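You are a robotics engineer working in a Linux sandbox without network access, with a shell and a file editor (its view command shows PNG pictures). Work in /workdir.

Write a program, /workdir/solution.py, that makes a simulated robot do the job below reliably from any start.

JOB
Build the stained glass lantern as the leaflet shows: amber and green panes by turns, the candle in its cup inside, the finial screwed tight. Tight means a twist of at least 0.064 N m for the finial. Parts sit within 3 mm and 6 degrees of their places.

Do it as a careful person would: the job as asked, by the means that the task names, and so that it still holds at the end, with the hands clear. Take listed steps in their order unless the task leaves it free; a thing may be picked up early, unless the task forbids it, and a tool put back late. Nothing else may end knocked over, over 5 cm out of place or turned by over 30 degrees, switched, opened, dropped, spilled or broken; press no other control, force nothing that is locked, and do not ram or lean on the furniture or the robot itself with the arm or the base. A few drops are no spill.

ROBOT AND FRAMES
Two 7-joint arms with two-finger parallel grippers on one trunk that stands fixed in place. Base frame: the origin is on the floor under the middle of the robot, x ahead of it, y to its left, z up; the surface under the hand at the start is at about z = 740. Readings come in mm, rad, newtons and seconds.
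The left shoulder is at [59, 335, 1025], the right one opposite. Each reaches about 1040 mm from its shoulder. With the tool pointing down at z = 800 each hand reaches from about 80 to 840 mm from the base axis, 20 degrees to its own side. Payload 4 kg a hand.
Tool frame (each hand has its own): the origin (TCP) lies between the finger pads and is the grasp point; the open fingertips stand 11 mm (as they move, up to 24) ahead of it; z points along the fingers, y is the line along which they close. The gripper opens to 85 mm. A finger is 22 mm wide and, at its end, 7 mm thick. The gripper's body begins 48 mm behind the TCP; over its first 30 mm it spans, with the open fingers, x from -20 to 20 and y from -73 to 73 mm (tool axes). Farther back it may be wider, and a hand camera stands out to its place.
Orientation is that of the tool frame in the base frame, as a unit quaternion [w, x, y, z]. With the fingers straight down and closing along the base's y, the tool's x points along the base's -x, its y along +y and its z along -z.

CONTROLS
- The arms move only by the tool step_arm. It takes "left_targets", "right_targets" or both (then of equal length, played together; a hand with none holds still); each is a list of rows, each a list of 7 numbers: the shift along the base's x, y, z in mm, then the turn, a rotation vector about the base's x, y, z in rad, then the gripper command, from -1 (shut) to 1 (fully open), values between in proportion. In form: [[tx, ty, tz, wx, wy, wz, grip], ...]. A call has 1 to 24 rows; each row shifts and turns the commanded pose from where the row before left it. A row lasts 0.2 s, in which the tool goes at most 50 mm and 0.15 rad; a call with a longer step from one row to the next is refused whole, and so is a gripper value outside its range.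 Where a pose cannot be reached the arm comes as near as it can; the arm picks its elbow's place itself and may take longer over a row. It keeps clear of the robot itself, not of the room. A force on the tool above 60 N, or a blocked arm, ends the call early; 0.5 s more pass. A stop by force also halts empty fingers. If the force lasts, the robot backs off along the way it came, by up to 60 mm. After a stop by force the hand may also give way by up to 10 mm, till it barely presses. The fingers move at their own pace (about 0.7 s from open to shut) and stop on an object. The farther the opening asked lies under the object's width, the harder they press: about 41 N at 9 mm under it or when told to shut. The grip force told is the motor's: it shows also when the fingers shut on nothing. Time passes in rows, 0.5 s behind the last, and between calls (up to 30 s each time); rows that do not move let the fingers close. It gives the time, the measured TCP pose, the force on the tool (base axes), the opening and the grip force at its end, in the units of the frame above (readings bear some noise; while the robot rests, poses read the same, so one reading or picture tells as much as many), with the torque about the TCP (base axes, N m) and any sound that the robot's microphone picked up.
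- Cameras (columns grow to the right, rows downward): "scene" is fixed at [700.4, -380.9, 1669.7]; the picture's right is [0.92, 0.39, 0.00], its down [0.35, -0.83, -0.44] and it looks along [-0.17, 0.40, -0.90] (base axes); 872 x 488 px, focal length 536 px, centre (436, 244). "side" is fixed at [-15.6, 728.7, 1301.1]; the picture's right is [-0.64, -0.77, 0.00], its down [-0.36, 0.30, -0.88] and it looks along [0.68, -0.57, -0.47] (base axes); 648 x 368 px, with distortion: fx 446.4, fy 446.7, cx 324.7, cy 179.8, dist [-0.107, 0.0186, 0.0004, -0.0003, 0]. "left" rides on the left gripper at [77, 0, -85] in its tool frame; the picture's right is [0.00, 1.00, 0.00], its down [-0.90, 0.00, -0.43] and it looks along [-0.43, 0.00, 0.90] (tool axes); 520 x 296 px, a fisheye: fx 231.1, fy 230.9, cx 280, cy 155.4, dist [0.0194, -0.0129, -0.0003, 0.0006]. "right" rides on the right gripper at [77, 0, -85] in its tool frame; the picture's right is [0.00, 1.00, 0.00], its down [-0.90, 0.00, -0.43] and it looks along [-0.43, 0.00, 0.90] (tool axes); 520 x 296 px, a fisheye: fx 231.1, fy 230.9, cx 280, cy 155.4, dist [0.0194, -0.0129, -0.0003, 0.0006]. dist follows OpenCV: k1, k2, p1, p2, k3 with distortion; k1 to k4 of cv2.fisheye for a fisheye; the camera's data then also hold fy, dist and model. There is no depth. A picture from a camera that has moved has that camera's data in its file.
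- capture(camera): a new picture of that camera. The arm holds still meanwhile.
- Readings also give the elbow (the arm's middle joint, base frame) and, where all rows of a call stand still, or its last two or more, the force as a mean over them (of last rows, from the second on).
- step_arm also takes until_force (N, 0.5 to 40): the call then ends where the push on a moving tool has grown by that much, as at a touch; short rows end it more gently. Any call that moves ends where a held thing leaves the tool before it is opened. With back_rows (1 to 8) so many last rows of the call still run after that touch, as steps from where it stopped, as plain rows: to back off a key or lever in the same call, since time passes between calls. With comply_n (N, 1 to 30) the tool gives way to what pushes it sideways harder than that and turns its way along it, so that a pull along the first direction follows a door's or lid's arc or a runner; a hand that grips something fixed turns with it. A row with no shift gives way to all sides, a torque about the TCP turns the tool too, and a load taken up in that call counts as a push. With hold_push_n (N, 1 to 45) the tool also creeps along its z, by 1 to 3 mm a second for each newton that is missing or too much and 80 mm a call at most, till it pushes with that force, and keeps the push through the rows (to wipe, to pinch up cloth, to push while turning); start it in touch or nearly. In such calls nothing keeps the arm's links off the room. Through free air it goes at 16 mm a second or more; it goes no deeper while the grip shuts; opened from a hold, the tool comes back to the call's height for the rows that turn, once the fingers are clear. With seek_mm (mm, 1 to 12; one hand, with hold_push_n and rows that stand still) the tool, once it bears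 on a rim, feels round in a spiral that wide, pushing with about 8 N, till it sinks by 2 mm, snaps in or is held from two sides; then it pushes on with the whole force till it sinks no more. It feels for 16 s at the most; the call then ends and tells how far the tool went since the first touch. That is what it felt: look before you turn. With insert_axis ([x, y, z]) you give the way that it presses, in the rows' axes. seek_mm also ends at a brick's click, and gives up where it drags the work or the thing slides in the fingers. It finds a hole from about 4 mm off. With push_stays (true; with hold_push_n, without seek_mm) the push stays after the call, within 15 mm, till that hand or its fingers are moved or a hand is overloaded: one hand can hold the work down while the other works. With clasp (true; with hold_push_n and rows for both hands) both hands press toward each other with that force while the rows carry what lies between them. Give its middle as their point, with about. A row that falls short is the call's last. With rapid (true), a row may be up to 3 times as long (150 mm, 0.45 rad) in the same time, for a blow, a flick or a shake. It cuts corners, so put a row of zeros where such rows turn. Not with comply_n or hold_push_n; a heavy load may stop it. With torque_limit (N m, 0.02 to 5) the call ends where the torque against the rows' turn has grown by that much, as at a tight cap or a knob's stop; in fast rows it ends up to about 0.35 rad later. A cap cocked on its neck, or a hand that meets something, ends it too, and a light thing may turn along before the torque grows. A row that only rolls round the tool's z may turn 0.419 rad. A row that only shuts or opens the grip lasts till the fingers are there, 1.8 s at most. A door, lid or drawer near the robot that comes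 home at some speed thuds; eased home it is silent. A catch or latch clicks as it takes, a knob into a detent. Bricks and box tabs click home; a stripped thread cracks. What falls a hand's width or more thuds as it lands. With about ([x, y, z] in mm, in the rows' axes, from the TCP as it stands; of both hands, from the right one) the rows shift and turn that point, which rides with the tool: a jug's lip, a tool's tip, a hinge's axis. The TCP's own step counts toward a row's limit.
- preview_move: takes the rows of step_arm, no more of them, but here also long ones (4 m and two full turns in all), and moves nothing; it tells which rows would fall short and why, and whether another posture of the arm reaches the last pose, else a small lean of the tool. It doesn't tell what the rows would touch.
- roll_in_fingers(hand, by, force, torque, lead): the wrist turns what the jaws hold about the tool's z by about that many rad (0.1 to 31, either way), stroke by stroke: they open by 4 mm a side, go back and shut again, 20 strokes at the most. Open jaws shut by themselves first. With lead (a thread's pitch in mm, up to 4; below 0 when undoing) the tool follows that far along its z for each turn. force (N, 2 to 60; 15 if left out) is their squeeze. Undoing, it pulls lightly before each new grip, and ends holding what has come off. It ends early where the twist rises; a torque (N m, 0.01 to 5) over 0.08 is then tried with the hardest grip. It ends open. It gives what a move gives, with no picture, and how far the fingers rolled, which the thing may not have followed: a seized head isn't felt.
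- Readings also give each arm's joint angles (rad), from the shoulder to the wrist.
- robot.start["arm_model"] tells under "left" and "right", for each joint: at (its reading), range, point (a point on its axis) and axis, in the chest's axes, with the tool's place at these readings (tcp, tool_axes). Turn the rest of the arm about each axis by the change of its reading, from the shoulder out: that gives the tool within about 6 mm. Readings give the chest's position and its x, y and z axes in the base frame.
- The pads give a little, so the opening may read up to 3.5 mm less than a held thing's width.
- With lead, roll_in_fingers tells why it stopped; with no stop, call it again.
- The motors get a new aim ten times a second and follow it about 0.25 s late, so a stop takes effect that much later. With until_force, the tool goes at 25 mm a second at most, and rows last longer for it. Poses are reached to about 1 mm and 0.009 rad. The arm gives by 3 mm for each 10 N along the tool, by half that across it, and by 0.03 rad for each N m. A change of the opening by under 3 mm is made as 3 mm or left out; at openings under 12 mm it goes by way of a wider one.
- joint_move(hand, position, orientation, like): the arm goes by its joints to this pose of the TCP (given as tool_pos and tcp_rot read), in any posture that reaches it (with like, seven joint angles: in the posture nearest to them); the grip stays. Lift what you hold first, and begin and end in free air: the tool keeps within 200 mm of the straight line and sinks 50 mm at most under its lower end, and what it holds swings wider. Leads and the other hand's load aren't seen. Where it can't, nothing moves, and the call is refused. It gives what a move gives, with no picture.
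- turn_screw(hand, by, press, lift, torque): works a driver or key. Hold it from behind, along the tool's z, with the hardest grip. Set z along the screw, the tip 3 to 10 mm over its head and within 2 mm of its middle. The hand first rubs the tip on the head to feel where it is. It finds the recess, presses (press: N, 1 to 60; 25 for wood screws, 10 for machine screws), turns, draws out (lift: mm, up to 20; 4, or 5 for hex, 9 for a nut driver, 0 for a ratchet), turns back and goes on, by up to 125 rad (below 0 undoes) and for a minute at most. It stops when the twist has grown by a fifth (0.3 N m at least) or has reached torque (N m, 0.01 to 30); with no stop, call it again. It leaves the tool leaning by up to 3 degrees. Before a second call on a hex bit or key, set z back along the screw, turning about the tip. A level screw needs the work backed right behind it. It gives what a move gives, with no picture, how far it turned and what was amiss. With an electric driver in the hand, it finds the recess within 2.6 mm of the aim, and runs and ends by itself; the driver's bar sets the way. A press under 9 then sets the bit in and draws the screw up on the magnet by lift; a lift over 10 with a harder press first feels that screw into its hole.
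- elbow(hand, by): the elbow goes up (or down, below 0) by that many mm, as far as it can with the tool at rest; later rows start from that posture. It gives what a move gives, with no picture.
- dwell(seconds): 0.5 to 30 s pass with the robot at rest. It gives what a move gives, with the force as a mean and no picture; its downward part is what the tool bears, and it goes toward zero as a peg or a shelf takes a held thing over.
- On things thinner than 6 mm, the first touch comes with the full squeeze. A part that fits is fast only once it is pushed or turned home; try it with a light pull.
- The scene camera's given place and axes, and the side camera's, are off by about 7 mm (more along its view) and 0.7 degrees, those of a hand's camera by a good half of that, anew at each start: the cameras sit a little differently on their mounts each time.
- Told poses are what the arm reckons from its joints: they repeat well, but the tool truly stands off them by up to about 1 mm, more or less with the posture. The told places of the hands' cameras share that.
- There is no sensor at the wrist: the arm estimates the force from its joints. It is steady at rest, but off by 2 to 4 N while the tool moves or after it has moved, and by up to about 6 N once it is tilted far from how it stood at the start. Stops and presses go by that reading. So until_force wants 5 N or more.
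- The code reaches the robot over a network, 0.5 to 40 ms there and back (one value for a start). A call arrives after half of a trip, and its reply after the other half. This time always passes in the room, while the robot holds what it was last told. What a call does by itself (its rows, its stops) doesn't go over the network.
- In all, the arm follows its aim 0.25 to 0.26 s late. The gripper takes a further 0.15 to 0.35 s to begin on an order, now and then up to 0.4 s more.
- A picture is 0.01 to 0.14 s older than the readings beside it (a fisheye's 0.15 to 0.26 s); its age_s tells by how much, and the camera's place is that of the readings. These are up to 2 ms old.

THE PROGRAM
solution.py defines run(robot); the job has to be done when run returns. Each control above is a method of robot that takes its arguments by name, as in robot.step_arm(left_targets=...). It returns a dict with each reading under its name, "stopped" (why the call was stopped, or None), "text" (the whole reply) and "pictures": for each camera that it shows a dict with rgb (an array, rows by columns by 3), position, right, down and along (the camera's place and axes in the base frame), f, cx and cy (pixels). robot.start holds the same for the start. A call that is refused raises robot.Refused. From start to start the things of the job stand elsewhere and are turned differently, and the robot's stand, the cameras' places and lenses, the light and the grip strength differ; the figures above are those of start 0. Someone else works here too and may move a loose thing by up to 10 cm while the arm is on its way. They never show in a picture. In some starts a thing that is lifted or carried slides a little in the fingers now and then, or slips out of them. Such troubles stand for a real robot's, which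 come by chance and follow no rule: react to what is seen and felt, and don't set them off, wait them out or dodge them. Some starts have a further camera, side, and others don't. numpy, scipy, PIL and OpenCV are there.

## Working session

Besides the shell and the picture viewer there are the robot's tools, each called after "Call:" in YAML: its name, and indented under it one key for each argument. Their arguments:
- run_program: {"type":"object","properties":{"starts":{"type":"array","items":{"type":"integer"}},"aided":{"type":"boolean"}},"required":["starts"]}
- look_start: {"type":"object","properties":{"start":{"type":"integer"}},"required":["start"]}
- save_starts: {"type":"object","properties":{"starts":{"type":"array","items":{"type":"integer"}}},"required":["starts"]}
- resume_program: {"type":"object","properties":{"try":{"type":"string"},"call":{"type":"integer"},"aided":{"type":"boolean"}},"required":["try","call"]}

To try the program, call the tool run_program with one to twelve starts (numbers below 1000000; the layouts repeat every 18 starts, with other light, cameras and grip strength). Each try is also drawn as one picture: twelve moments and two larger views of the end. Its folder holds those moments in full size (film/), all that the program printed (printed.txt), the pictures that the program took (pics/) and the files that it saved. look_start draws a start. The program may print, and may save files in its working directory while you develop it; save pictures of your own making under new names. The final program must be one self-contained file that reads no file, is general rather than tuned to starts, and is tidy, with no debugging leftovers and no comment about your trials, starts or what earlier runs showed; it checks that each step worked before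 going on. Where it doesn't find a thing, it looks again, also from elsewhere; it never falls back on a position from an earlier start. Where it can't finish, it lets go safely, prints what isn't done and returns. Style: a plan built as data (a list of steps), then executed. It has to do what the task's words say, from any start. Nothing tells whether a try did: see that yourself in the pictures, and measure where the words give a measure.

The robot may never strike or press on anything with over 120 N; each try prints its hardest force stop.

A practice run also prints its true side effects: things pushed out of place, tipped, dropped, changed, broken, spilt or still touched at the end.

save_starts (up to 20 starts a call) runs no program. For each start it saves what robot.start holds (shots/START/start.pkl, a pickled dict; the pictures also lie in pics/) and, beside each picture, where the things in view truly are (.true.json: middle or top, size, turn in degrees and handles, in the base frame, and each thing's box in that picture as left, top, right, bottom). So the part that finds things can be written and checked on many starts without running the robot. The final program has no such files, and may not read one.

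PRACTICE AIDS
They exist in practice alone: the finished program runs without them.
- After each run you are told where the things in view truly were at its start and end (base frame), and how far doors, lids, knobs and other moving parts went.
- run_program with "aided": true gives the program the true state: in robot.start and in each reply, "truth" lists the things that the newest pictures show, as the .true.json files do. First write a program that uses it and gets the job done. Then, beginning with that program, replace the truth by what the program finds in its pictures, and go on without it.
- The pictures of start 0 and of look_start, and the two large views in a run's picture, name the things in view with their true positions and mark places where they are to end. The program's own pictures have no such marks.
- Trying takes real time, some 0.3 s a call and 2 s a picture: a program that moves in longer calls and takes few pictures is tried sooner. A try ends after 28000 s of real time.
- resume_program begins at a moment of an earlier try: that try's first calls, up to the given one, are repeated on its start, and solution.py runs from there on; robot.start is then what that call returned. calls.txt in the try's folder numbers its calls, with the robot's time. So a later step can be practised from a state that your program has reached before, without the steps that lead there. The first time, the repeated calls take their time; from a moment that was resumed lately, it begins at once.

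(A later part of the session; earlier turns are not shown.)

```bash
        self.goal = base, seat
        if thing.kind == "roof":
            towards_shoulder = np.sign(hover[:3, 1] @ (arm.shoulder - place(hover)))
            self.travel(arm, hover @ shift(y=190 * towards_shoulder))
            self.locate(base, self.look_at_load(arm))
        self.travel(arm, tool(seat))
        for miss in ((0, 0), (0, 0), (1.3, 0), (-1.3, 0), (0, 1.3), (0, -1.3)):
            view = self.look_at_load(arm)
            if thing.kind != "roof":
                self.locate(base, view)
            aim = tool(seat) @ shift(*miss)
            arm.settle(at_height(aim, self.over(arm, aim)[2, 3] - 10))
            if aim[2, 3] == deepest:
                arm.feel([0, 0, deepest - arm.pose[2, 3]])
                short = arm.pose[2, 3] - deepest
            else:
                short = self.lower(arm, aim[2, 3])
            if short < 3.5:
                arm.feel([0, 0, 1])
                return seat
            arm.move(at_height(arm.pose, self.over(arm, aim)[2, 3] - 10), step=10)
        raise Setback(f"the {thing.name} does not go into its seat")

    def leave(self, arm, base, seat):
        """Lets go of the held thing in its seat and checks that it sits there."""
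        thing = arm.held
        self.let_go(arm, base, spare=8 if thing.kind in PANES else 12)
        thing.seat = seat
        self.rise(arm)
        self.confirm(thing, self.look(arm))

    def stands_proud(self, thing, view):
        """How far a fitted thing is seen above its seat; None if it is not seen there."""
        base, seat = thing.carrier, thing.seat
        self.refit(base, view)
        starts = [shift(z=height) @ thing.pose for height in (0, 8, 16)]
        seen = refine(thing, starts, in_seat, [view], self.things, STILL_THERE.get(thing.kind, 0.48))
        offset, thing.seat = place(thing.seat) - place(seat), seat
        return offset[2] if seen and norm(offset[:2]) < 4.5 else None

    def confirm(self, thing, view):
        """Checks that a thing sits in its seat, from other sides too if need be; else finds where it is."""
        for view in itertools.chain([view], self.views_around(thing.middle, 180)):
            proud = self.stands_proud(thing, view)
            if proud is not None and proud < 4:
                return
            if proud is not None:
                self.press_home(thing, view.arm, proud)
        self.mislay(thing, view)
        raise Setback(f"the {thing.name} did not stay in its seat")

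    def press_home(self, thing, arm, proud):
        top = apply(thing.pose, [0, 0, thing.solids[0].points[:, 2].max()])
        tool = pointing_down(*top + [0, 0, fingertip(0)], bearing(arm.pose[:3, 1]) - 90)
        if thing.kind in PANES:
            self.travel(arm, tool)
            arm.jaws(0)
            arm.feel([0, 0, tool[2, 3] - arm.pose[2, 3]], force=8)
            self.rise(arm)
            arm.jaws(opening(thing))

    def mislay(self, thing, view):
        """Finds a thing that has fallen on the table."""
        x, y, _ = thing.middle
        thing.carrier, thing.seat = None, shift(x, y, TABLE_Z)
        self.find(thing, [view])

    def recover(self):
        """Gets the hands clear after a Setback, and finds what may have slipped out of them."""
        for arm in self.arms:
            arm.rest()
            thing = arm.held
            if thing and thing.kind == "frame":
                self.let_go(arm, spare=21)
            elif thing and self.has_lost(arm):
                x, y, _ = thing.middle
                self.let_go(arm)
                self.rise(arm)
                view = self.look(arm)
                for thing.carrier, thing.seat in filter(None, (self.goal, self.origin)):
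                    fitted = thing.carrier and thing.carrier.kind != "rack"
                    if norm(thing.middle[:2] - [x, y]) < 40 and (
                            self.stands_proud(thing, view) is not None if fitted else self.refit(thing, view)):
                        break
                else:
                    thing.carrier, thing.seat = None, shift(x, y, TABLE_Z)
                    self.mislay(thing, view)
            self.rise(arm)

    def fetch_frame(self, arms=None, radius=605):
        """Slides the frame round the other things till it is within this radius of the arms' shoulders."""
        arms, frame = arms or self.arms, self.the("frame")
        if max(arm.distance(frame.middle) for arm in arms) < radius + 10:
            return
        start = frame.middle[:2]
        ahead = self.free_path(frame, arms, radius)[-1] - start
        ways = [(-4 * np.cos(np.radians(bearing(place(frame.pose @ grip)[:2] - start) - bearing(ahead))), grip) for _, grip in grips(frame)]
        arm = self.grasp(frame, self.by_distance(frame.middle), ways)
        for point in self.free_path(frame, arms, radius):
            if arm.feel([*(point - frame.middle[:2]), 0], step=5, force=15):
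                raise Setback("the frame is stuck")
        self.let_go(arm, spare=21)
        frame.pose = shift(*frame.middle[:2], TABLE_Z) @ turn_z(bearing(frame.pose[:3, 0]))
        self.rise(arm)
        self.locate(frame, self.look(arm))
        if max(arm.distance(frame.middle) for arm in arms) > radius + 10:
            raise Setback("the frame did not come along")

    def free_path(self, frame, arms, radius):
        """The points of the frame's shortest way into the radius that keeps off the other things."""
        xs, ys = np.arange(390, 800, 5.0), np.arange(-250, 300, 5.0)
        grid = box(xs, ys, (TABLE_Z,))
        arrived = np.max([arm.distance(grid) for arm in arms], axis=0) < radius
        room = gap(grid, [thing for thing in self.resting(frame) if not thing.rides_on(frame)]) - 83
        start = norm(grid - frame.middle, axis=1).argmin()
        open_nodes, parents = [(0.0, start, start)], {}
        while open_nodes:
            cost, node, parent = heapq.heappop(open_nodes)
            if node in parents:
                continue
            parents[node] = parent
            if arrived[node] and room[node] > 12:
                path = [node]
                while path[-1] != start:
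                    path.append(parents[path[-1]])
                return grid[path[::4][::-1], :2]
            for dx, dy in itertools.product((-1, 0, 1), repeat=2):
                i, j = node // len(ys) + dx, node % len(ys) + dy
                if 0 <= i < len(xs) and 0 <= j < len(ys) and room[i * len(ys) + j] > min(room[start] - 1, 3):
                    squeeze = max(20 - room[i * len(ys) + j], 0) / 4
                    heapq.heappush(open_nodes, (cost + np.hypot(dx, dy) * (1 + squeeze), i * len(ys) + j, node))
        raise Setback("there is no free way for the frame")

    def can_tip(self, thing, pose):
        """Whether the left hand has the room and the reach to stand up a thing that lies in this pose."""
        arm = self.left
        lying, standing = pose @ slant_grip(thing), stood_up(pose) @ slant_grip(thing)
        across = abs(wrap(bearing(pose[:3, 2]) - bearing(place(pose) - arm.shoulder), 180)) > 60
        above = shift(z=APPROACH + 10)
        return (across and pose[0, 3] < 620 and self.room(thing, [lying, standing]) > 12
                and arm.can_pass([self.over(arm, lying), above @ lying, lying, above @ lying, above @ standing, standing,
                                  standing @ shift(z=-50)]))

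    def stand_up(self, thing):
        """Stands a lying thing on its foot. It is first laid where and how the left hand can tip it."""
        arm = self.holder()
        if arm and arm.pose[2, 2] > -0.8:
            return self.set_down(arm, stood_up(self.origin[1]))
        if thing.upright:
            return
        if not arm:
            self.make_way(self.left)
        if arm or not self.can_tip(thing, thing.pose):
            carrier = arm or self.by_distance(thing.middle)[0]
            poses = (shift(*spot) @ turn_z(bearing(spot - self.left.shoulder) + side) @ LYING[thing.kind]
                     for side in (90, -90) for spot in self.spots(thing, [carrier, self.left])[:60])
            good = list(itertools.islice((pose for pose in poses if all(
                self.can_tip(thing, shift(x) @ pose) for x in span(12))), 3))
            self.carry_to(arm or self.take(thing, [carrier], leans=(0, -15, 15)), good)
        arm = self.grasp(thing, [self.left], [(0, slant_grip(thing))])
        pose = stood_up(thing.pose)
        arm.move(shift(z=APPROACH + 10) @ arm.pose, step=10)
        arm.move(shift(z=APPROACH + 10) @ pose @ inv(thing.seat))
        self.set_down(arm, pose)
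        self.locate(thing, self.look(arm))

    def pick(self, thing, reach, leans=(0,)):
        """Takes an upright thing with a hand that has the frame within reach, too."""
        frame = self.the("frame")
        if thing.kind not in PANES:
            self.stand_up(thing)
        if self.holder():
            return self.holder()
        nearest, other = self.by_distance(thing.middle)
        arms = [arm for arm in (nearest, other) if arm.distance(frame.middle) < reach + 10
                and (arm is nearest or arm.distance(thing.middle) < 690)]
        if not arms:
            self.fetch_frame([nearest], reach)
        return self.take(thing, arms or [nearest], leans)

    def fit_round(self, kind, height):
        """Lowers the cup or the candle into the frame, with the fingers between the posts."""
        thing, frame = self.the(kind), self.the("frame")
        if thing.carrier is not frame:
            arm = self.pick(thing, reach=675)
            own = bearing((DOWN @ thing.seat)[:3, 0])
            seats = [(0, shift(z=height) @ turn_z(yaw + own)) for yaw in range(0, 360, 60)]
            self.leave(arm, frame, self.insert(arm, frame, seats))

    def fit_pane(self, colour, face):
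        """Slides a pane down the grooves of a face, as far as the fingers get before the posts."""
        frame = self.the("frame")
        panes = [thing for thing in self.things if thing.kind == colour]
        if any(pane.carrier is frame and norm(place(pane.seat) - place(pane_seat(face))) < 10 for pane in panes):
            return
        loose = [pane for pane in panes if pane.carrier is not frame]
        pane = min(loose, key=lambda pane: (pane.carrier not in self.arms, min(arm.distance(pane.middle) for arm in self.arms)))
        if not pane.upright:
            raise Setback(f"a {pane.name} lies flat")
        arm = self.pick(pane, reach=615, leans=(0, -12, 12))
        seats = [pane_seat(face) @ turn_z(flip) for flip in (0, 180)]
        camera_outside = [(seat @ inv(pane.seat))[:2, 0] @ seat[:2, 3] > 0 for seat in seats]
        lowest = abs((pane.seat[0, 2] * 11)) + fingertip(arm.width)
        seat = self.insert(arm, frame, [(10 * outside, seat) for outside, seat in zip(camera_outside, seats)],
                           deepest=TABLE_Z + POST_HEIGHT + lowest + 1.5)
        self.leave(arm, frame, seat)

    def fit_roof(self):
        roof, frame = self.the("roof"), self.the("frame")
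        if roof.carrier is not frame:
            arm = self.pick(roof, reach=650, leans=(0, -12, 12))
            self.leave(arm, frame, self.insert(arm, frame, [(0, shift(z=107) @ turn_z(yaw)) for yaw in range(0, 360, 60)]))

    def screw_finial(self):
        """Sets the finial on the stud and turns it till it is down and no longer gives to the twist."""
        finial, roof = self.the("finial"), self.the("roof")
        if finial.carrier is not roof:
            arm = self.pick(finial, reach=650)
            seat = self.insert(arm, roof, [(0, shift(z=SCREWED_HOME + 6) @ turn_z(yaw)) for yaw in range(0, 360, 30)])
            self.let_go(arm, roof)
            finial.seat = seat
        arm, grip = self.choose_grip(finial, self.by_distance(finial.middle), grips(finial))
        self.travel(arm, finial.pose @ grip)
        arm.jaws(opening(finial))
        self.locate(roof, self.look(arm))
        arm.settle(shift(z=30) @ finial.pose @ grip)
        if arm.feel([0, 0, -30], force=8):
            raise Setback("the fingers met something at the finial")
        turned, tight = 0.0, False
        while not tight and turned < 70:
            reply = arm.call("roll_in_fingers", by=20, force=15, torque=TIGHT, lead=1.0)
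            turned += reply["fingers rolled"]
            tight = "torque" in (reply["stopped"] or "") and reply["fingers rolled"] < 0.2
            if reply["fingers rolled"] < 0.2 and not tight:
                break
        arm.jaws(opening(finial))
        arm.move(shift(z=50) @ arm.pose, step=12)
        finial.seat = at_height(finial.seat, SCREWED_HOME)
        self.confirm(finial, self.look(arm))
        if not tight:
            raise Setback("the finial does not get tight")

    def clear_hands(self):
        for arm in self.arms:
            self.park(arm)


PLAN = [
    ("find the parts", Job.survey, ()),
    ("set the cup into the frame", Job.fit_round, ("cup", 34.0)),
    ("set the candle into the cup", Job.fit_round, ("candle", 37.0)),
    ("bring the frame within reach of both hands", Job.fetch_frame, ()),
    *((f"slide the {colour} pane into face {face + 1}", Job.fit_pane, (colour, face))
      for colour, faces in (("amber", (0, 2, 4)), ("green", (1, 3, 5))) for face in faces),
    ("put the roof on", Job.fit_roof, ()),
    ("screw the finial tight", Job.screw_finial, ()),
    ("take the hands away", Job.clear_hands, ()),
]
TRIES = 8


def attempt(job, action, *arguments):
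    """Runs an action; returns whether it went through."""
    try:
        action(job, *arguments)
        return True
    except (Setback, job.robot.Refused) as setback:
        print("Setback:", setback)
        return False


def put_down(job):
    arm = job.holder()
    if arm:
        job.put_aside(arm, [arm])


def carry_out(job, action, arguments):
    """Tries a step again after each setback; after every third, from a fresh grip."""
    for job.setbacks in range(TRIES):
        if attempt(job, action, *arguments):
            return True
        attempt(job, Job.recover)
        if job.setbacks % 3 == 2:
            attempt(job, put_down) or attempt(job, Job.recover)
    return False


def run(robot):
    job = Job(robot)
    for number, (_, action, arguments) in enumerate(PLAN):
        if not carry_out(job, action, arguments):
            attempt(job, put_down)
            attempt(job, Job.clear_hands)
            print("Not done:", "; ".join(title for title, _, _ in PLAN[number:]))
            return
    print("The lantern is built.")
E
cat > dev/hook.py <<'E'


# ---- dev logging (not part of the final program)
import pickle, sys, time, traceback
LOG, TEXT = [], []
def note(*a):
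    TEXT.append(' '.join(str(x) for x in a))
def callers():
    f = sys._getframe(2); names = []
    while f:
        n = f.f_code.co_name
        if n not in ('attempt', 'carry_out', 'run', '_run', '<genexpr>', '<listcomp>', 'call', 'play', '<module>', 'main', 'wrapped'): names.append(n)
        if n == 'attempt': break
        f = f.f_back
    return '<'.join(names[:4])
class Spy:
    def __init__(s, robot): s.robot, s.start, s.Refused, s.t, s.truth, s.n = robot, robot.start, robot.Refused, 0, None, 0
    def __getattr__(s, name):
        def call(**kw):
            r = getattr(s.robot, name)(**kw); s.n += 1
            if isinstance(r, dict):
                s.t = r.get('time_s', s.t)
                if name == 'capture': s.truth, s.pic = r.get('truth'), r['pictures'][kw['camera']]
                extra = [l for l in r['text'].split('\n') if not l.startswith(('left_', 'right_', 'left joints', 'right joints', 'time_s', 'chest', 'stops so', 'hardest', 'stopped in row', 'taken', 'every row'))]
                if extra and name not in ('elbow', 'capture'): note('   >>', name, s.t, callers(), str(extra)[:230])
            return r
        return call
NAMES = {'frame': 'lantern frame', 'cup': 'candle cup', 'candle': 'lantern candle', 'roof': 'lantern roof', 'finial': 'finial', 'rack': 'pane rack', 'amber': 'amber pane', 'green': 'green pane'}
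def true_error(thing):
    c = [t for t in SPY.truth or [] if t['name'] == NAMES[thing.kind]]
    if not c: return ''
    mid = apply(thing.pose, [0, 0, c[0]['size'][2] / 2]); t = min(c, key=lambda t: norm(t['centre'] - mid))
    return 'err %s tilt %s/%.1f' % ((mid - t['centre']).round(1).tolist(), t['tilt'], np.degrees(np.arccos(np.clip(thing.pose[2, 2], -1, 1))))
_look, _refine, _attempt, _run, _quality, _lower = Bench.look, refine, attempt, run, quality, Job.lower
def look(self, arm):
    view = _look(self, arm)
    LOG.append(dict(tag=callers(), t=SPY.t, side=arm.side, tool=arm.pose, w=arm.width, pic=SPY.pic, truth=SPY.truth, mount=arm.mount,
                    held=arm.held and self.things.index(arm.held), belief=[(t.kind, t.pose) for t in self.things]))
    note(f'[{len(LOG) - 1}] t={SPY.t:.0f} call={SPY.n} {arm.side} {LOG[-1]["tag"]} w={arm.width}', place(arm.pose).round(1).tolist())
    return view
Bench.look = look
def lower(self, arm, height):
    r = _lower(self, arm, height); note('   lower short %.1f' % r); return r
Job.lower = lower
SCORES = []
def quality(*a):
    q = _quality(*a); SCORES.append(round(float(q), 2)); return q
def refine(thing, starts, play, views, things, least):
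    SCORES.clear(); before = thing.pose
    ok = _refine(thing, starts, play, views, things, least)
    note('   fit', thing.kind, play.__name__, 'OK' if ok else 'FAIL', SCORES, 'moved', (place(thing.pose) - place(before)).round(1).tolist(), true_error(thing))
    return ok
def attempt(job, action, *arguments):
    note('==', action.__name__, *arguments, 't', SPY.t)
    try: action(job, *arguments); return True
    except (Setback, job.robot.Refused) as e:
        print(f'[{len(LOG) - 1}]', action.__name__, *arguments, '|', e); note('SETBACK', e); return False
def run(robot):
    global SPY
    SPY = Spy(robot)
    try: _run(SPY)
    except Exception: print(traceback.format_exc()[-700:])
    finally:
        pickle.dump(LOG, open('log.pkl', 'wb')); open('notes.txt', 'w').write('\n'.join(TEXT) + '\n')
E
cat > build.sh <<'E'
#!/bin/bash
# build.sh [hook files...]: concatenates the sources into solution.py
cd /workdir && cat src/[0-9]*.py "$@" > solution.py && python -m py_compile solution.py && python -m pyflakes solution.py 2>/dev/null; wc -l solution.py
E
chmod +x build.sh; ./build.sh dev/hook.py; grep -n "preview_move" runs/015_start0/calls.txt | head -2; grep -n "preview_move\|every row" dev/*.py | head -5
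```

```text
1376 solution.py
29:29 37.9 s preview_move
44:44 54.4 s preview_move
dev/base_job.py:357:            extra = [l for l in r['text'].split('\n') if not l.startswith(('left_', 'right_', 'left joints', 'right joints', 'time_s', 'chest', 'stops so', 'hardest', 'stopped in row', 'taken', 'every row'))]
dev/explore3.py:32:    print(robot.preview_move(left_targets=[[100, 0, 0, 0, 0, 0, 1], [500, 0, 0, 0, 0, 0, 1]]))
dev/explore3.py:33:    print(robot.preview_move(left_targets=[[100, 0, 0, 0, 0, 0, 1], [0, 0, 0, 0, 0, 2, 1]]))
dev/explore3.py:34:    print(robot.preview_move(left_targets=[[100, 0, 0, 0, 0, 0, 1]]))
dev/hook.py:24:                extra = [l for l in r['text'].split('\n') if not l.startswith(('left_', 'right_', 'left joints', 'right joints', 'time_s', 'chest', 'stops so', 'hardest', 'stopped in row', 'taken', 'every row'))]
```

```bash
cd /workdir && cat build.sh && wc -l src/* dev/hook.py && cat src/10_geometry.py src/15_things.py src/20_arm.py
```

```text
#!/bin/bash
# build.sh [hook files...]: concatenates the sources into solution.py
cd /workdir && cat src/[0-9]*.py "$@" > solution.py && python -m py_compile solution.py && python -m pyflakes solution.py 2>/dev/null; wc -l solution.py
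   77 src/10_geometry.py
  165 src/15_things.py
  129 src/20_arm.py
  287 src/30_vision.py
  171 src/40_bench.py
  483 src/50_job.py
   64 dev/hook.py
 1376 total
"""Builds the stained glass lantern: cup, candle, six panes, roof and finial.

Lengths are in mm and angles in degrees unless a name says otherwise. A pose is a 4 x 4 matrix in
the base frame. Each thing has its origin in the middle of its foot, with z along its axis.
"""
import heapq
import itertools

import cv2
import numpy as np
from numpy.linalg import inv, norm
from scipy import ndimage
from scipy.spatial import ConvexHull
from scipy.spatial.transform import Rotation


class Setback(Exception):
    """A step did not work out; it may be tried again."""


# ------------------------------------------------------------------------------------- geometry

def shift(x=0.0, y=0.0, z=0.0):
    pose = np.eye(4)
    pose[:3, 3] = x, y, z
    return pose


def twist(six):
    """The pose that shifts by six[:3] and turns by the rotation vector six[3:] (rad)."""
    pose = shift(*six[:3])
    pose[:3, :3] = cv2.Rodrigues(np.array(six[3:], float))[0]
    return pose


def turn_x(angle):
    return twist([0, 0, 0, np.radians(angle), 0, 0])


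def turn_y(angle):
    return twist([0, 0, 0, 0, np.radians(angle), 0])


def turn_z(angle):
    return twist([0, 0, 0, 0, 0, np.radians(angle)])


def place(pose):
    return pose[:3, 3]


def apply(pose, points):
    return np.asarray(points, float) @ pose[:3, :3].T + pose[:3, 3]


def rotation_vector(pose):
    return Rotation.from_matrix(pose[:3, :3]).as_rotvec()


def bearing(vector):
    return np.degrees(np.arctan2(vector[1], vector[0]))


def wrap(angle, period=360.0):
    return (angle + period / 2) % period - period / 2


def at_height(pose, z):
    return shift(z=z - pose[2, 3]) @ pose


DOWN = turn_y(180)


def pointing_down(x, y, z, yaw):
    """A tool pose with the fingers down; the camera then stands out towards yaw + 180."""
    return shift(x, y, z) @ turn_z(yaw) @ DOWN


# --------------------------------------------------------------------------------------- things

# The colour of each material as the logarithms of brightness, red/green and blue/green, all relative
# to the table near by: their means, spreads and correlations. "dark" is the frame and the roof,
# "pale" the candle's top and the panes' diamonds, "other" the fingers and the panes' rims.
PALETTE = {
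    "table": ((0.0, 0.0, 0.0), (0.08, 0.011, 0.023), (0.0, 0.1, 0.1)),
    "dark": ((-1.18, 0.19, -0.29), (0.4, 0.042, 0.093), (-0.4, 0.6, -0.7)),
    "brass": ((-0.55, 0.31, -0.87), (0.38, 0.094, 0.28), (-0.65, 0.55, -0.85)),
    "wood": ((-0.25, 0.22, -0.35), (0.29, 0.026, 0.05), (-0.3, 0.5, -0.5)),
    "amber": ((-0.66, 0.4, -0.79), (0.33, 0.07, 0.34), (-0.2, 0.3, -0.8)),
    "green": ((-0.83, -0.32, -0.45), (0.3, 0.22, 0.15), (0.1, 0.6, 0.3)),
    "pale": ((0.08, 0.06, -0.12), (0.33, 0.042, 0.087), (-0.7, 0.75, -0.85)),
    "wax": ((-0.11, 0.04, -0.11), (0.28, 0.015, 0.05), (-0.1, 0.6, -0.3)),
    "other": ((-1.1, 0.01, -0.05), (0.5, 0.029, 0.06), (0.1, 0.3, -0.2)),
}
MATERIALS = list(PALETTE)
TABLE, OTHER = MATERIALS.index("table"), MATERIALS.index("other")


class Solid:
    """A convex body of one material."""

    def __init__(self, material, points):
        hull = ConvexHull(points)
        self.material = MATERIALS.index(material)
        self.points = hull.points[hull.vertices]
        self.planes = np.unique(hull.equations.round(5), axis=0)
        self.middle = self.points.mean(0)
        self.size = norm(self.points - self.middle, axis=1).max()

    def distance(self, origin, rays):
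        """How far each ray goes until it meets the solid; infinite where it misses."""
        result = np.full(len(rays), np.inf)
        offset = self.middle - origin
        close = offset @ offset - (rays @ offset) ** 2 < self.size ** 2
        if close.any():
            slope = rays[close] @ self.planes[:, :3].T + 1e-12
            cut = -(self.planes[:, :3] @ origin + self.planes[:, 3]) / slope
            enter, leave = np.where(slope < 0, cut, 0).max(1), np.where(slope > 0, cut, np.inf).min(1)
            result[close] = np.where(enter < leave, enter, np.inf)
        return result


def rings(corners, *profile):
    """The corners of regular polygons, each given as (radius, z)."""
    angles = np.linspace(0, 2 * np.pi, corners, endpoint=False)
    return np.array([[r * np.cos(a), r * np.sin(a), z] for r, z in profile for a in angles])


def box(xs, ys, zs):
    return np.array(list(itertools.product(xs, ys, zs)), float)


def span(half):
    return -half, half


def frame_solids():
    wing = apply(turn_z(30), box((51, 61), (-24.4,), (14, 114.5)))
    post = np.vstack([wing, wing * [1, -1, 1], box((70.5,), (0,), (14, 114.5))])
    return [Solid("dark", rings(6, (82, 0), (83, 7), (72, 16))),
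            Solid("brass", rings(24, (27, 37), (27, 40))),
            *(Solid("dark", apply(turn_z(angle), post)) for angle in range(0, 360, 60))]


def pane_solids(colour):
    glass = box(span(0.02), span(27.6), (0.9, 99.3))
    diamond = np.vstack([box(span(0.02), span(16), (50.9,)), box(span(0.02), (0,), (22.2, 79.6))])
    return [Solid("other", box(span(1.9), span(27.5), (1, 100))),
            *(Solid(colour, glass + [x, 0, 0]) for x in span(2)),
            *(Solid("pale", diamond + [x, 0, 0]) for x in span(2.1))]


def hand_solids(width):
    tip, half = fingertip(width), width / 2
    pad = np.vstack([box(span(9.7), (half - 0.5, half + 6.5), (tip - 1.2, tip - 38)),
                     box(span(5), (half + 15,), (tip - 9.5, tip - 38))])
    links = np.vstack([box(span(19), (half - 2, half + 26), (tip - 38,)), box(span(20), (5, half + 40), (-55,))])
    return [Solid("other", part * [1, side, 1]) for part in (pad, links) for side in (1, -1)]


SHAPES = {
    "frame": frame_solids(),
    "cup": [Solid("brass", rings(24, (22.4, 0), (22.2, 23.8)))],
    "candle": [Solid("wax", rings(24, (18.6, 0), (18.6, 41.5))), Solid("pale", rings(24, (18.62, 41.4), (18.62, 41.6))),
               Solid("other", rings(6, (0.9, 41.6), (0.9, 49)))],
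    "amber": pane_solids("amber"),
    "green": pane_solids("green"),
    "rack": [Solid("wood", box(span(70), span(36), (0, 27.5)))],
    "roof": [Solid("dark", rings(6, (78.5, 0), (82.2, 10.5), (18.5, 44.5))), Solid("brass", rings(24, (16.1, 44), (16.1, 63))),
             Solid("brass", rings(8, (3, 63), (3, 76)))],
    "finial": [Solid("brass", rings(16, (11.8, 0), (11.8, 14))), Solid("brass", rings(8, (6, 14), (6, 20))),
               Solid("brass", rings(16, (6, 19), (12.3, 25.5), (11.2, 32.5), (1.5, 46)))],
}


PANES = ("amber", "green")
UPRIGHT = np.eye(4)
SLOTS = [shift(x, 0, 8) for x in (-48, 0, 48)]      # the seats of the panes in a rack
LYING = {       # a thing on its side, with its middle over the origin and its foot towards x
    kind: shift(z=height) @ turn_y(-90) @ shift(z=-length / 2)
    for kind, height, length in (("cup", 22.4, 24), ("candle", 18.6, 49), ("finial", 12.1, 46), ("amber", 2, 100), ("green", 2, 100))
}
SYMMETRY = {"frame": 60, "roof": 60, "rack": 180}


def rests(kind):
    """The poses in which a thing may rest on the table, around the origin."""
    if kind in SYMMETRY:
        return [turn_z(angle) for angle in range(0, SYMMETRY[kind], 10)]
    return [UPRIGHT] * (kind not in PANES) + [turn_z(angle) @ LYING[kind] for angle in range(0, 360, 15)]


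class Thing:
    """A thing rides on its carrier, which is another thing, an arm or None for the table."""

    def __init__(self, kind, seat=None, carrier=None, solids=None):
        self.kind, self.seat, self.carrier = kind, seat, carrier
        self.solids = solids or SHAPES[kind]
        self.corners = np.vstack([solid.points for solid in self.solids])
        self.materials = list({solid.material for solid in self.solids})

    @property
    def pose(self):
        return self.seat if self.carrier is None else self.carrier.pose @ self.seat

    @pose.setter
    def pose(self, pose):
        self.seat = pose if self.carrier is None else inv(self.carrier.pose) @ pose

    def hand_over(self, carrier):
        pose, self.carrier = self.pose, carrier
        self.pose = pose

    def rides_on(self, other):
        return self.carrier is other or isinstance(self.carrier, Thing) and self.carrier.rides_on(other)

    @property
    def middle(self):
        return apply(self.pose, [0, 0, self.corners[:, 2].max() / 2])

    @property
    def upright(self):
        return self.pose[2, 2] > 0.7

    @property
    def name(self):
        return self.kind + " pane" * (self.kind in PANES)


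def cast(origin, rays, things):
    """The solid that each ray meets first (or None), its material and its distance."""
    solids = np.full(len(rays), None)
    materials, least = np.full(len(rays), TABLE), np.full(len(rays), np.inf)
    for thing in things:
        pose = thing.pose
        start, directions = (origin - place(pose)) @ pose[:3, :3], rays @ pose[:3, :3]
        for solid in thing.solids:
            distance = solid.distance(start, directions)
            nearer = distance < least
            solids[nearer], materials[nearer], least[nearer] = solid, solid.material, distance[nearer]
    return solids, materials, least


# ----------------------------------------------------------------------------------------- arms

ROW_SHIFT = 40.0        # per row in free air
ROW_TURN = 0.14         # rad per row
MAX_ROWS = 24
TOUCH = 6.0             # N


def fingertip(width):
    """How far the fingertips stand ahead of the TCP at this opening."""
    return np.sqrt(57.2 ** 2 - (width / 2 - 6.1) ** 2) - 33.0


class Arm:
    """One arm with its gripper. Each move starts from the measured pose."""

    def __init__(self, robot, side):
        self.robot, self.side = robot, side
        self.sign = 1 if side == "left" else -1
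        model = robot.start["arm_model"][side]
        shoulder, elbow, wrist = np.array(model["point"])[[1, 3, 5]]
        self.shoulder = shoulder @ np.array(robot.start["chest axes"]) + robot.start["chest position"]
        self.length = norm(elbow - shoulder) + norm(wrist - elbow)
        self.hand_length = norm(model["tcp"] - wrist)
        self.roll_sense = np.sign(np.dot(model["axis"][6], model["tool_axes"][2]))
        self.read(robot.start)
        self.grip = min(self.width / 42.5 - 1, 1.0)
        self.mount = np.eye(4)      # correction of the told camera pose
        self.whites = []            # the table's tint in each picture of its camera
        self.held = None            # the thing in its fingers

    def read(self, reply):
        w, x, y, z = reply[self.side + "_tcp_rot"]
        self.pose = shift(*reply[self.side + "_tool_pos"])
        self.pose[:3, :3] = Rotation.from_quat([x, y, z, w]).as_matrix()
        self.width = reply[self.side + "_grip_width"]
        self.roll_room = -self.roll_sense * reply[self.side + "_joint angles"][6]
        return reply

    def call(self, control, **arguments):
        return self.read(getattr(self.robot, control)(hand=self.side, **arguments))

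    def wrist(self, pose):
        """The wrist's middle, seen from the shoulder."""
        return apply(pose, [0, 0, -self.hand_length]) - self.shoulder

    def distance(self, points):
        """How far the points are from the shoulder, seen from above."""
        return norm(points[..., :2] - self.shoulder[:2], axis=-1)

    def within_reach(self, pose):
        """The pose, drawn level towards the shoulder as far as the arm's length demands."""
        wrist = self.wrist(pose)
        most = np.sqrt((self.length - 8) ** 2 - wrist[2] ** 2)
        return shift(*wrist[:2] * min(most / norm(wrist[:2]) - 1, 0)) @ pose

    def course(self, goals, step, turn):
        """Rows along straight lines through the goals, and the last joint's offset (rad) from
        the middle of its range at each. The hand spins the way that keeps this offset least."""
        rows, offsets, start, room = [], [], self.pose, self.roll_room
        for goal in goals:
            change = goal @ inv(start)
            spin = np.arctan2(change[1, 0] - change[0, 1], change[0, 0] + change[1, 1])
            swing = np.radians(wrap(bearing(self.wrist(goal)) - bearing(self.wrist(start))))
            offset = wrap(room + spin - swing, 2 * np.pi)
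            spin, room = offset - room + swing, offset
            lean = rotation_vector(inv(start) @ turn_z(-np.degrees(spin)) @ goal)
            way = place(goal) - place(start)
            count = int(max(norm(way) / step, np.hypot(spin, norm(lean)) / turn)) + 1
            poses = [turn_z(np.degrees(spin * part)) @ start @ twist([0, 0, 0, *lean * part])
                     for part in np.linspace(0, 1, count + 1)]
            rows += [[*way / count, *rotation_vector(b @ inv(a)), self.grip] for a, b in zip(poses, poses[1:])]
            offsets.append(abs(offset))
            start = goal
        return np.array(rows).tolist(), offsets

    def can_pass(self, goals):
        rows, offsets = self.course(goals, step=2000, turn=1.2)
        if max(offsets) > 2.85 or any(norm(self.wrist(goal)) > self.length - 4 for goal in goals):
            return False
        return "every row is in reach" in self.robot.preview_move(**{self.side + "_targets": rows})

    def play(self, rows, **options):
        """Plays the rows; returns why they were stopped, or None."""
        for first in range(0, len(rows), MAX_ROWS):
            targets = {self.side + "_targets": rows[first:first + MAX_ROWS]}
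            stopped = self.read(self.robot.step_arm(**targets, **options))["stopped"]
            if stopped and "left the tool" in stopped:
                raise Setback(f"something slipped out of the {self.side} hand")
            if stopped:
                return stopped
        return None

    def move(self, *goals, step=ROW_SHIFT):
        """Moves through free air."""
        stopped = self.play(self.course(goals, step, ROW_TURN)[0])
        miss = inv(self.pose) @ goals[-1]
        if stopped or norm(place(miss)) > 6 or norm(rotation_vector(miss)) > 0.06:
            raise Setback(f"the {self.side} hand did not get to its goal ({stopped or 'out of reach'})")

    def settle(self, goal):
        """Moves, and makes up for what the joints' friction left over."""
        self.move(goal)
        for _ in range(2):
            if norm(place(goal) - place(self.pose)) > 0.6:
                self.move(goal)

    def feel(self, way, step=4.0, force=TOUCH):
        """Shifts the hand slowly by way; returns whether it was stopped by a touch."""
        count, goal = int(norm(way) / step) + 1, place(self.pose) + way
        row = [float(part / count) for part in way] + [0.0, 0.0, 0.0, self.grip]
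        if self.play([row] * count, until_force=force):
            return True
        if norm(goal - place(self.pose)) > 6:
            raise Setback(f"the {self.side} hand did not get to its goal")
        return False

    def strain(self, pose):
        """How far (rad) the last joint would be from the middle of its range at this pose."""
        return self.course([pose], step=2000, turn=1.2)[1][0]

    def rest(self):
        self.play([[0.0] * 6 + [self.grip]])

    def jaws(self, width):
        self.grip = float(np.clip(width / 42.5 - 1, -1, 1))
        self.rest()
```

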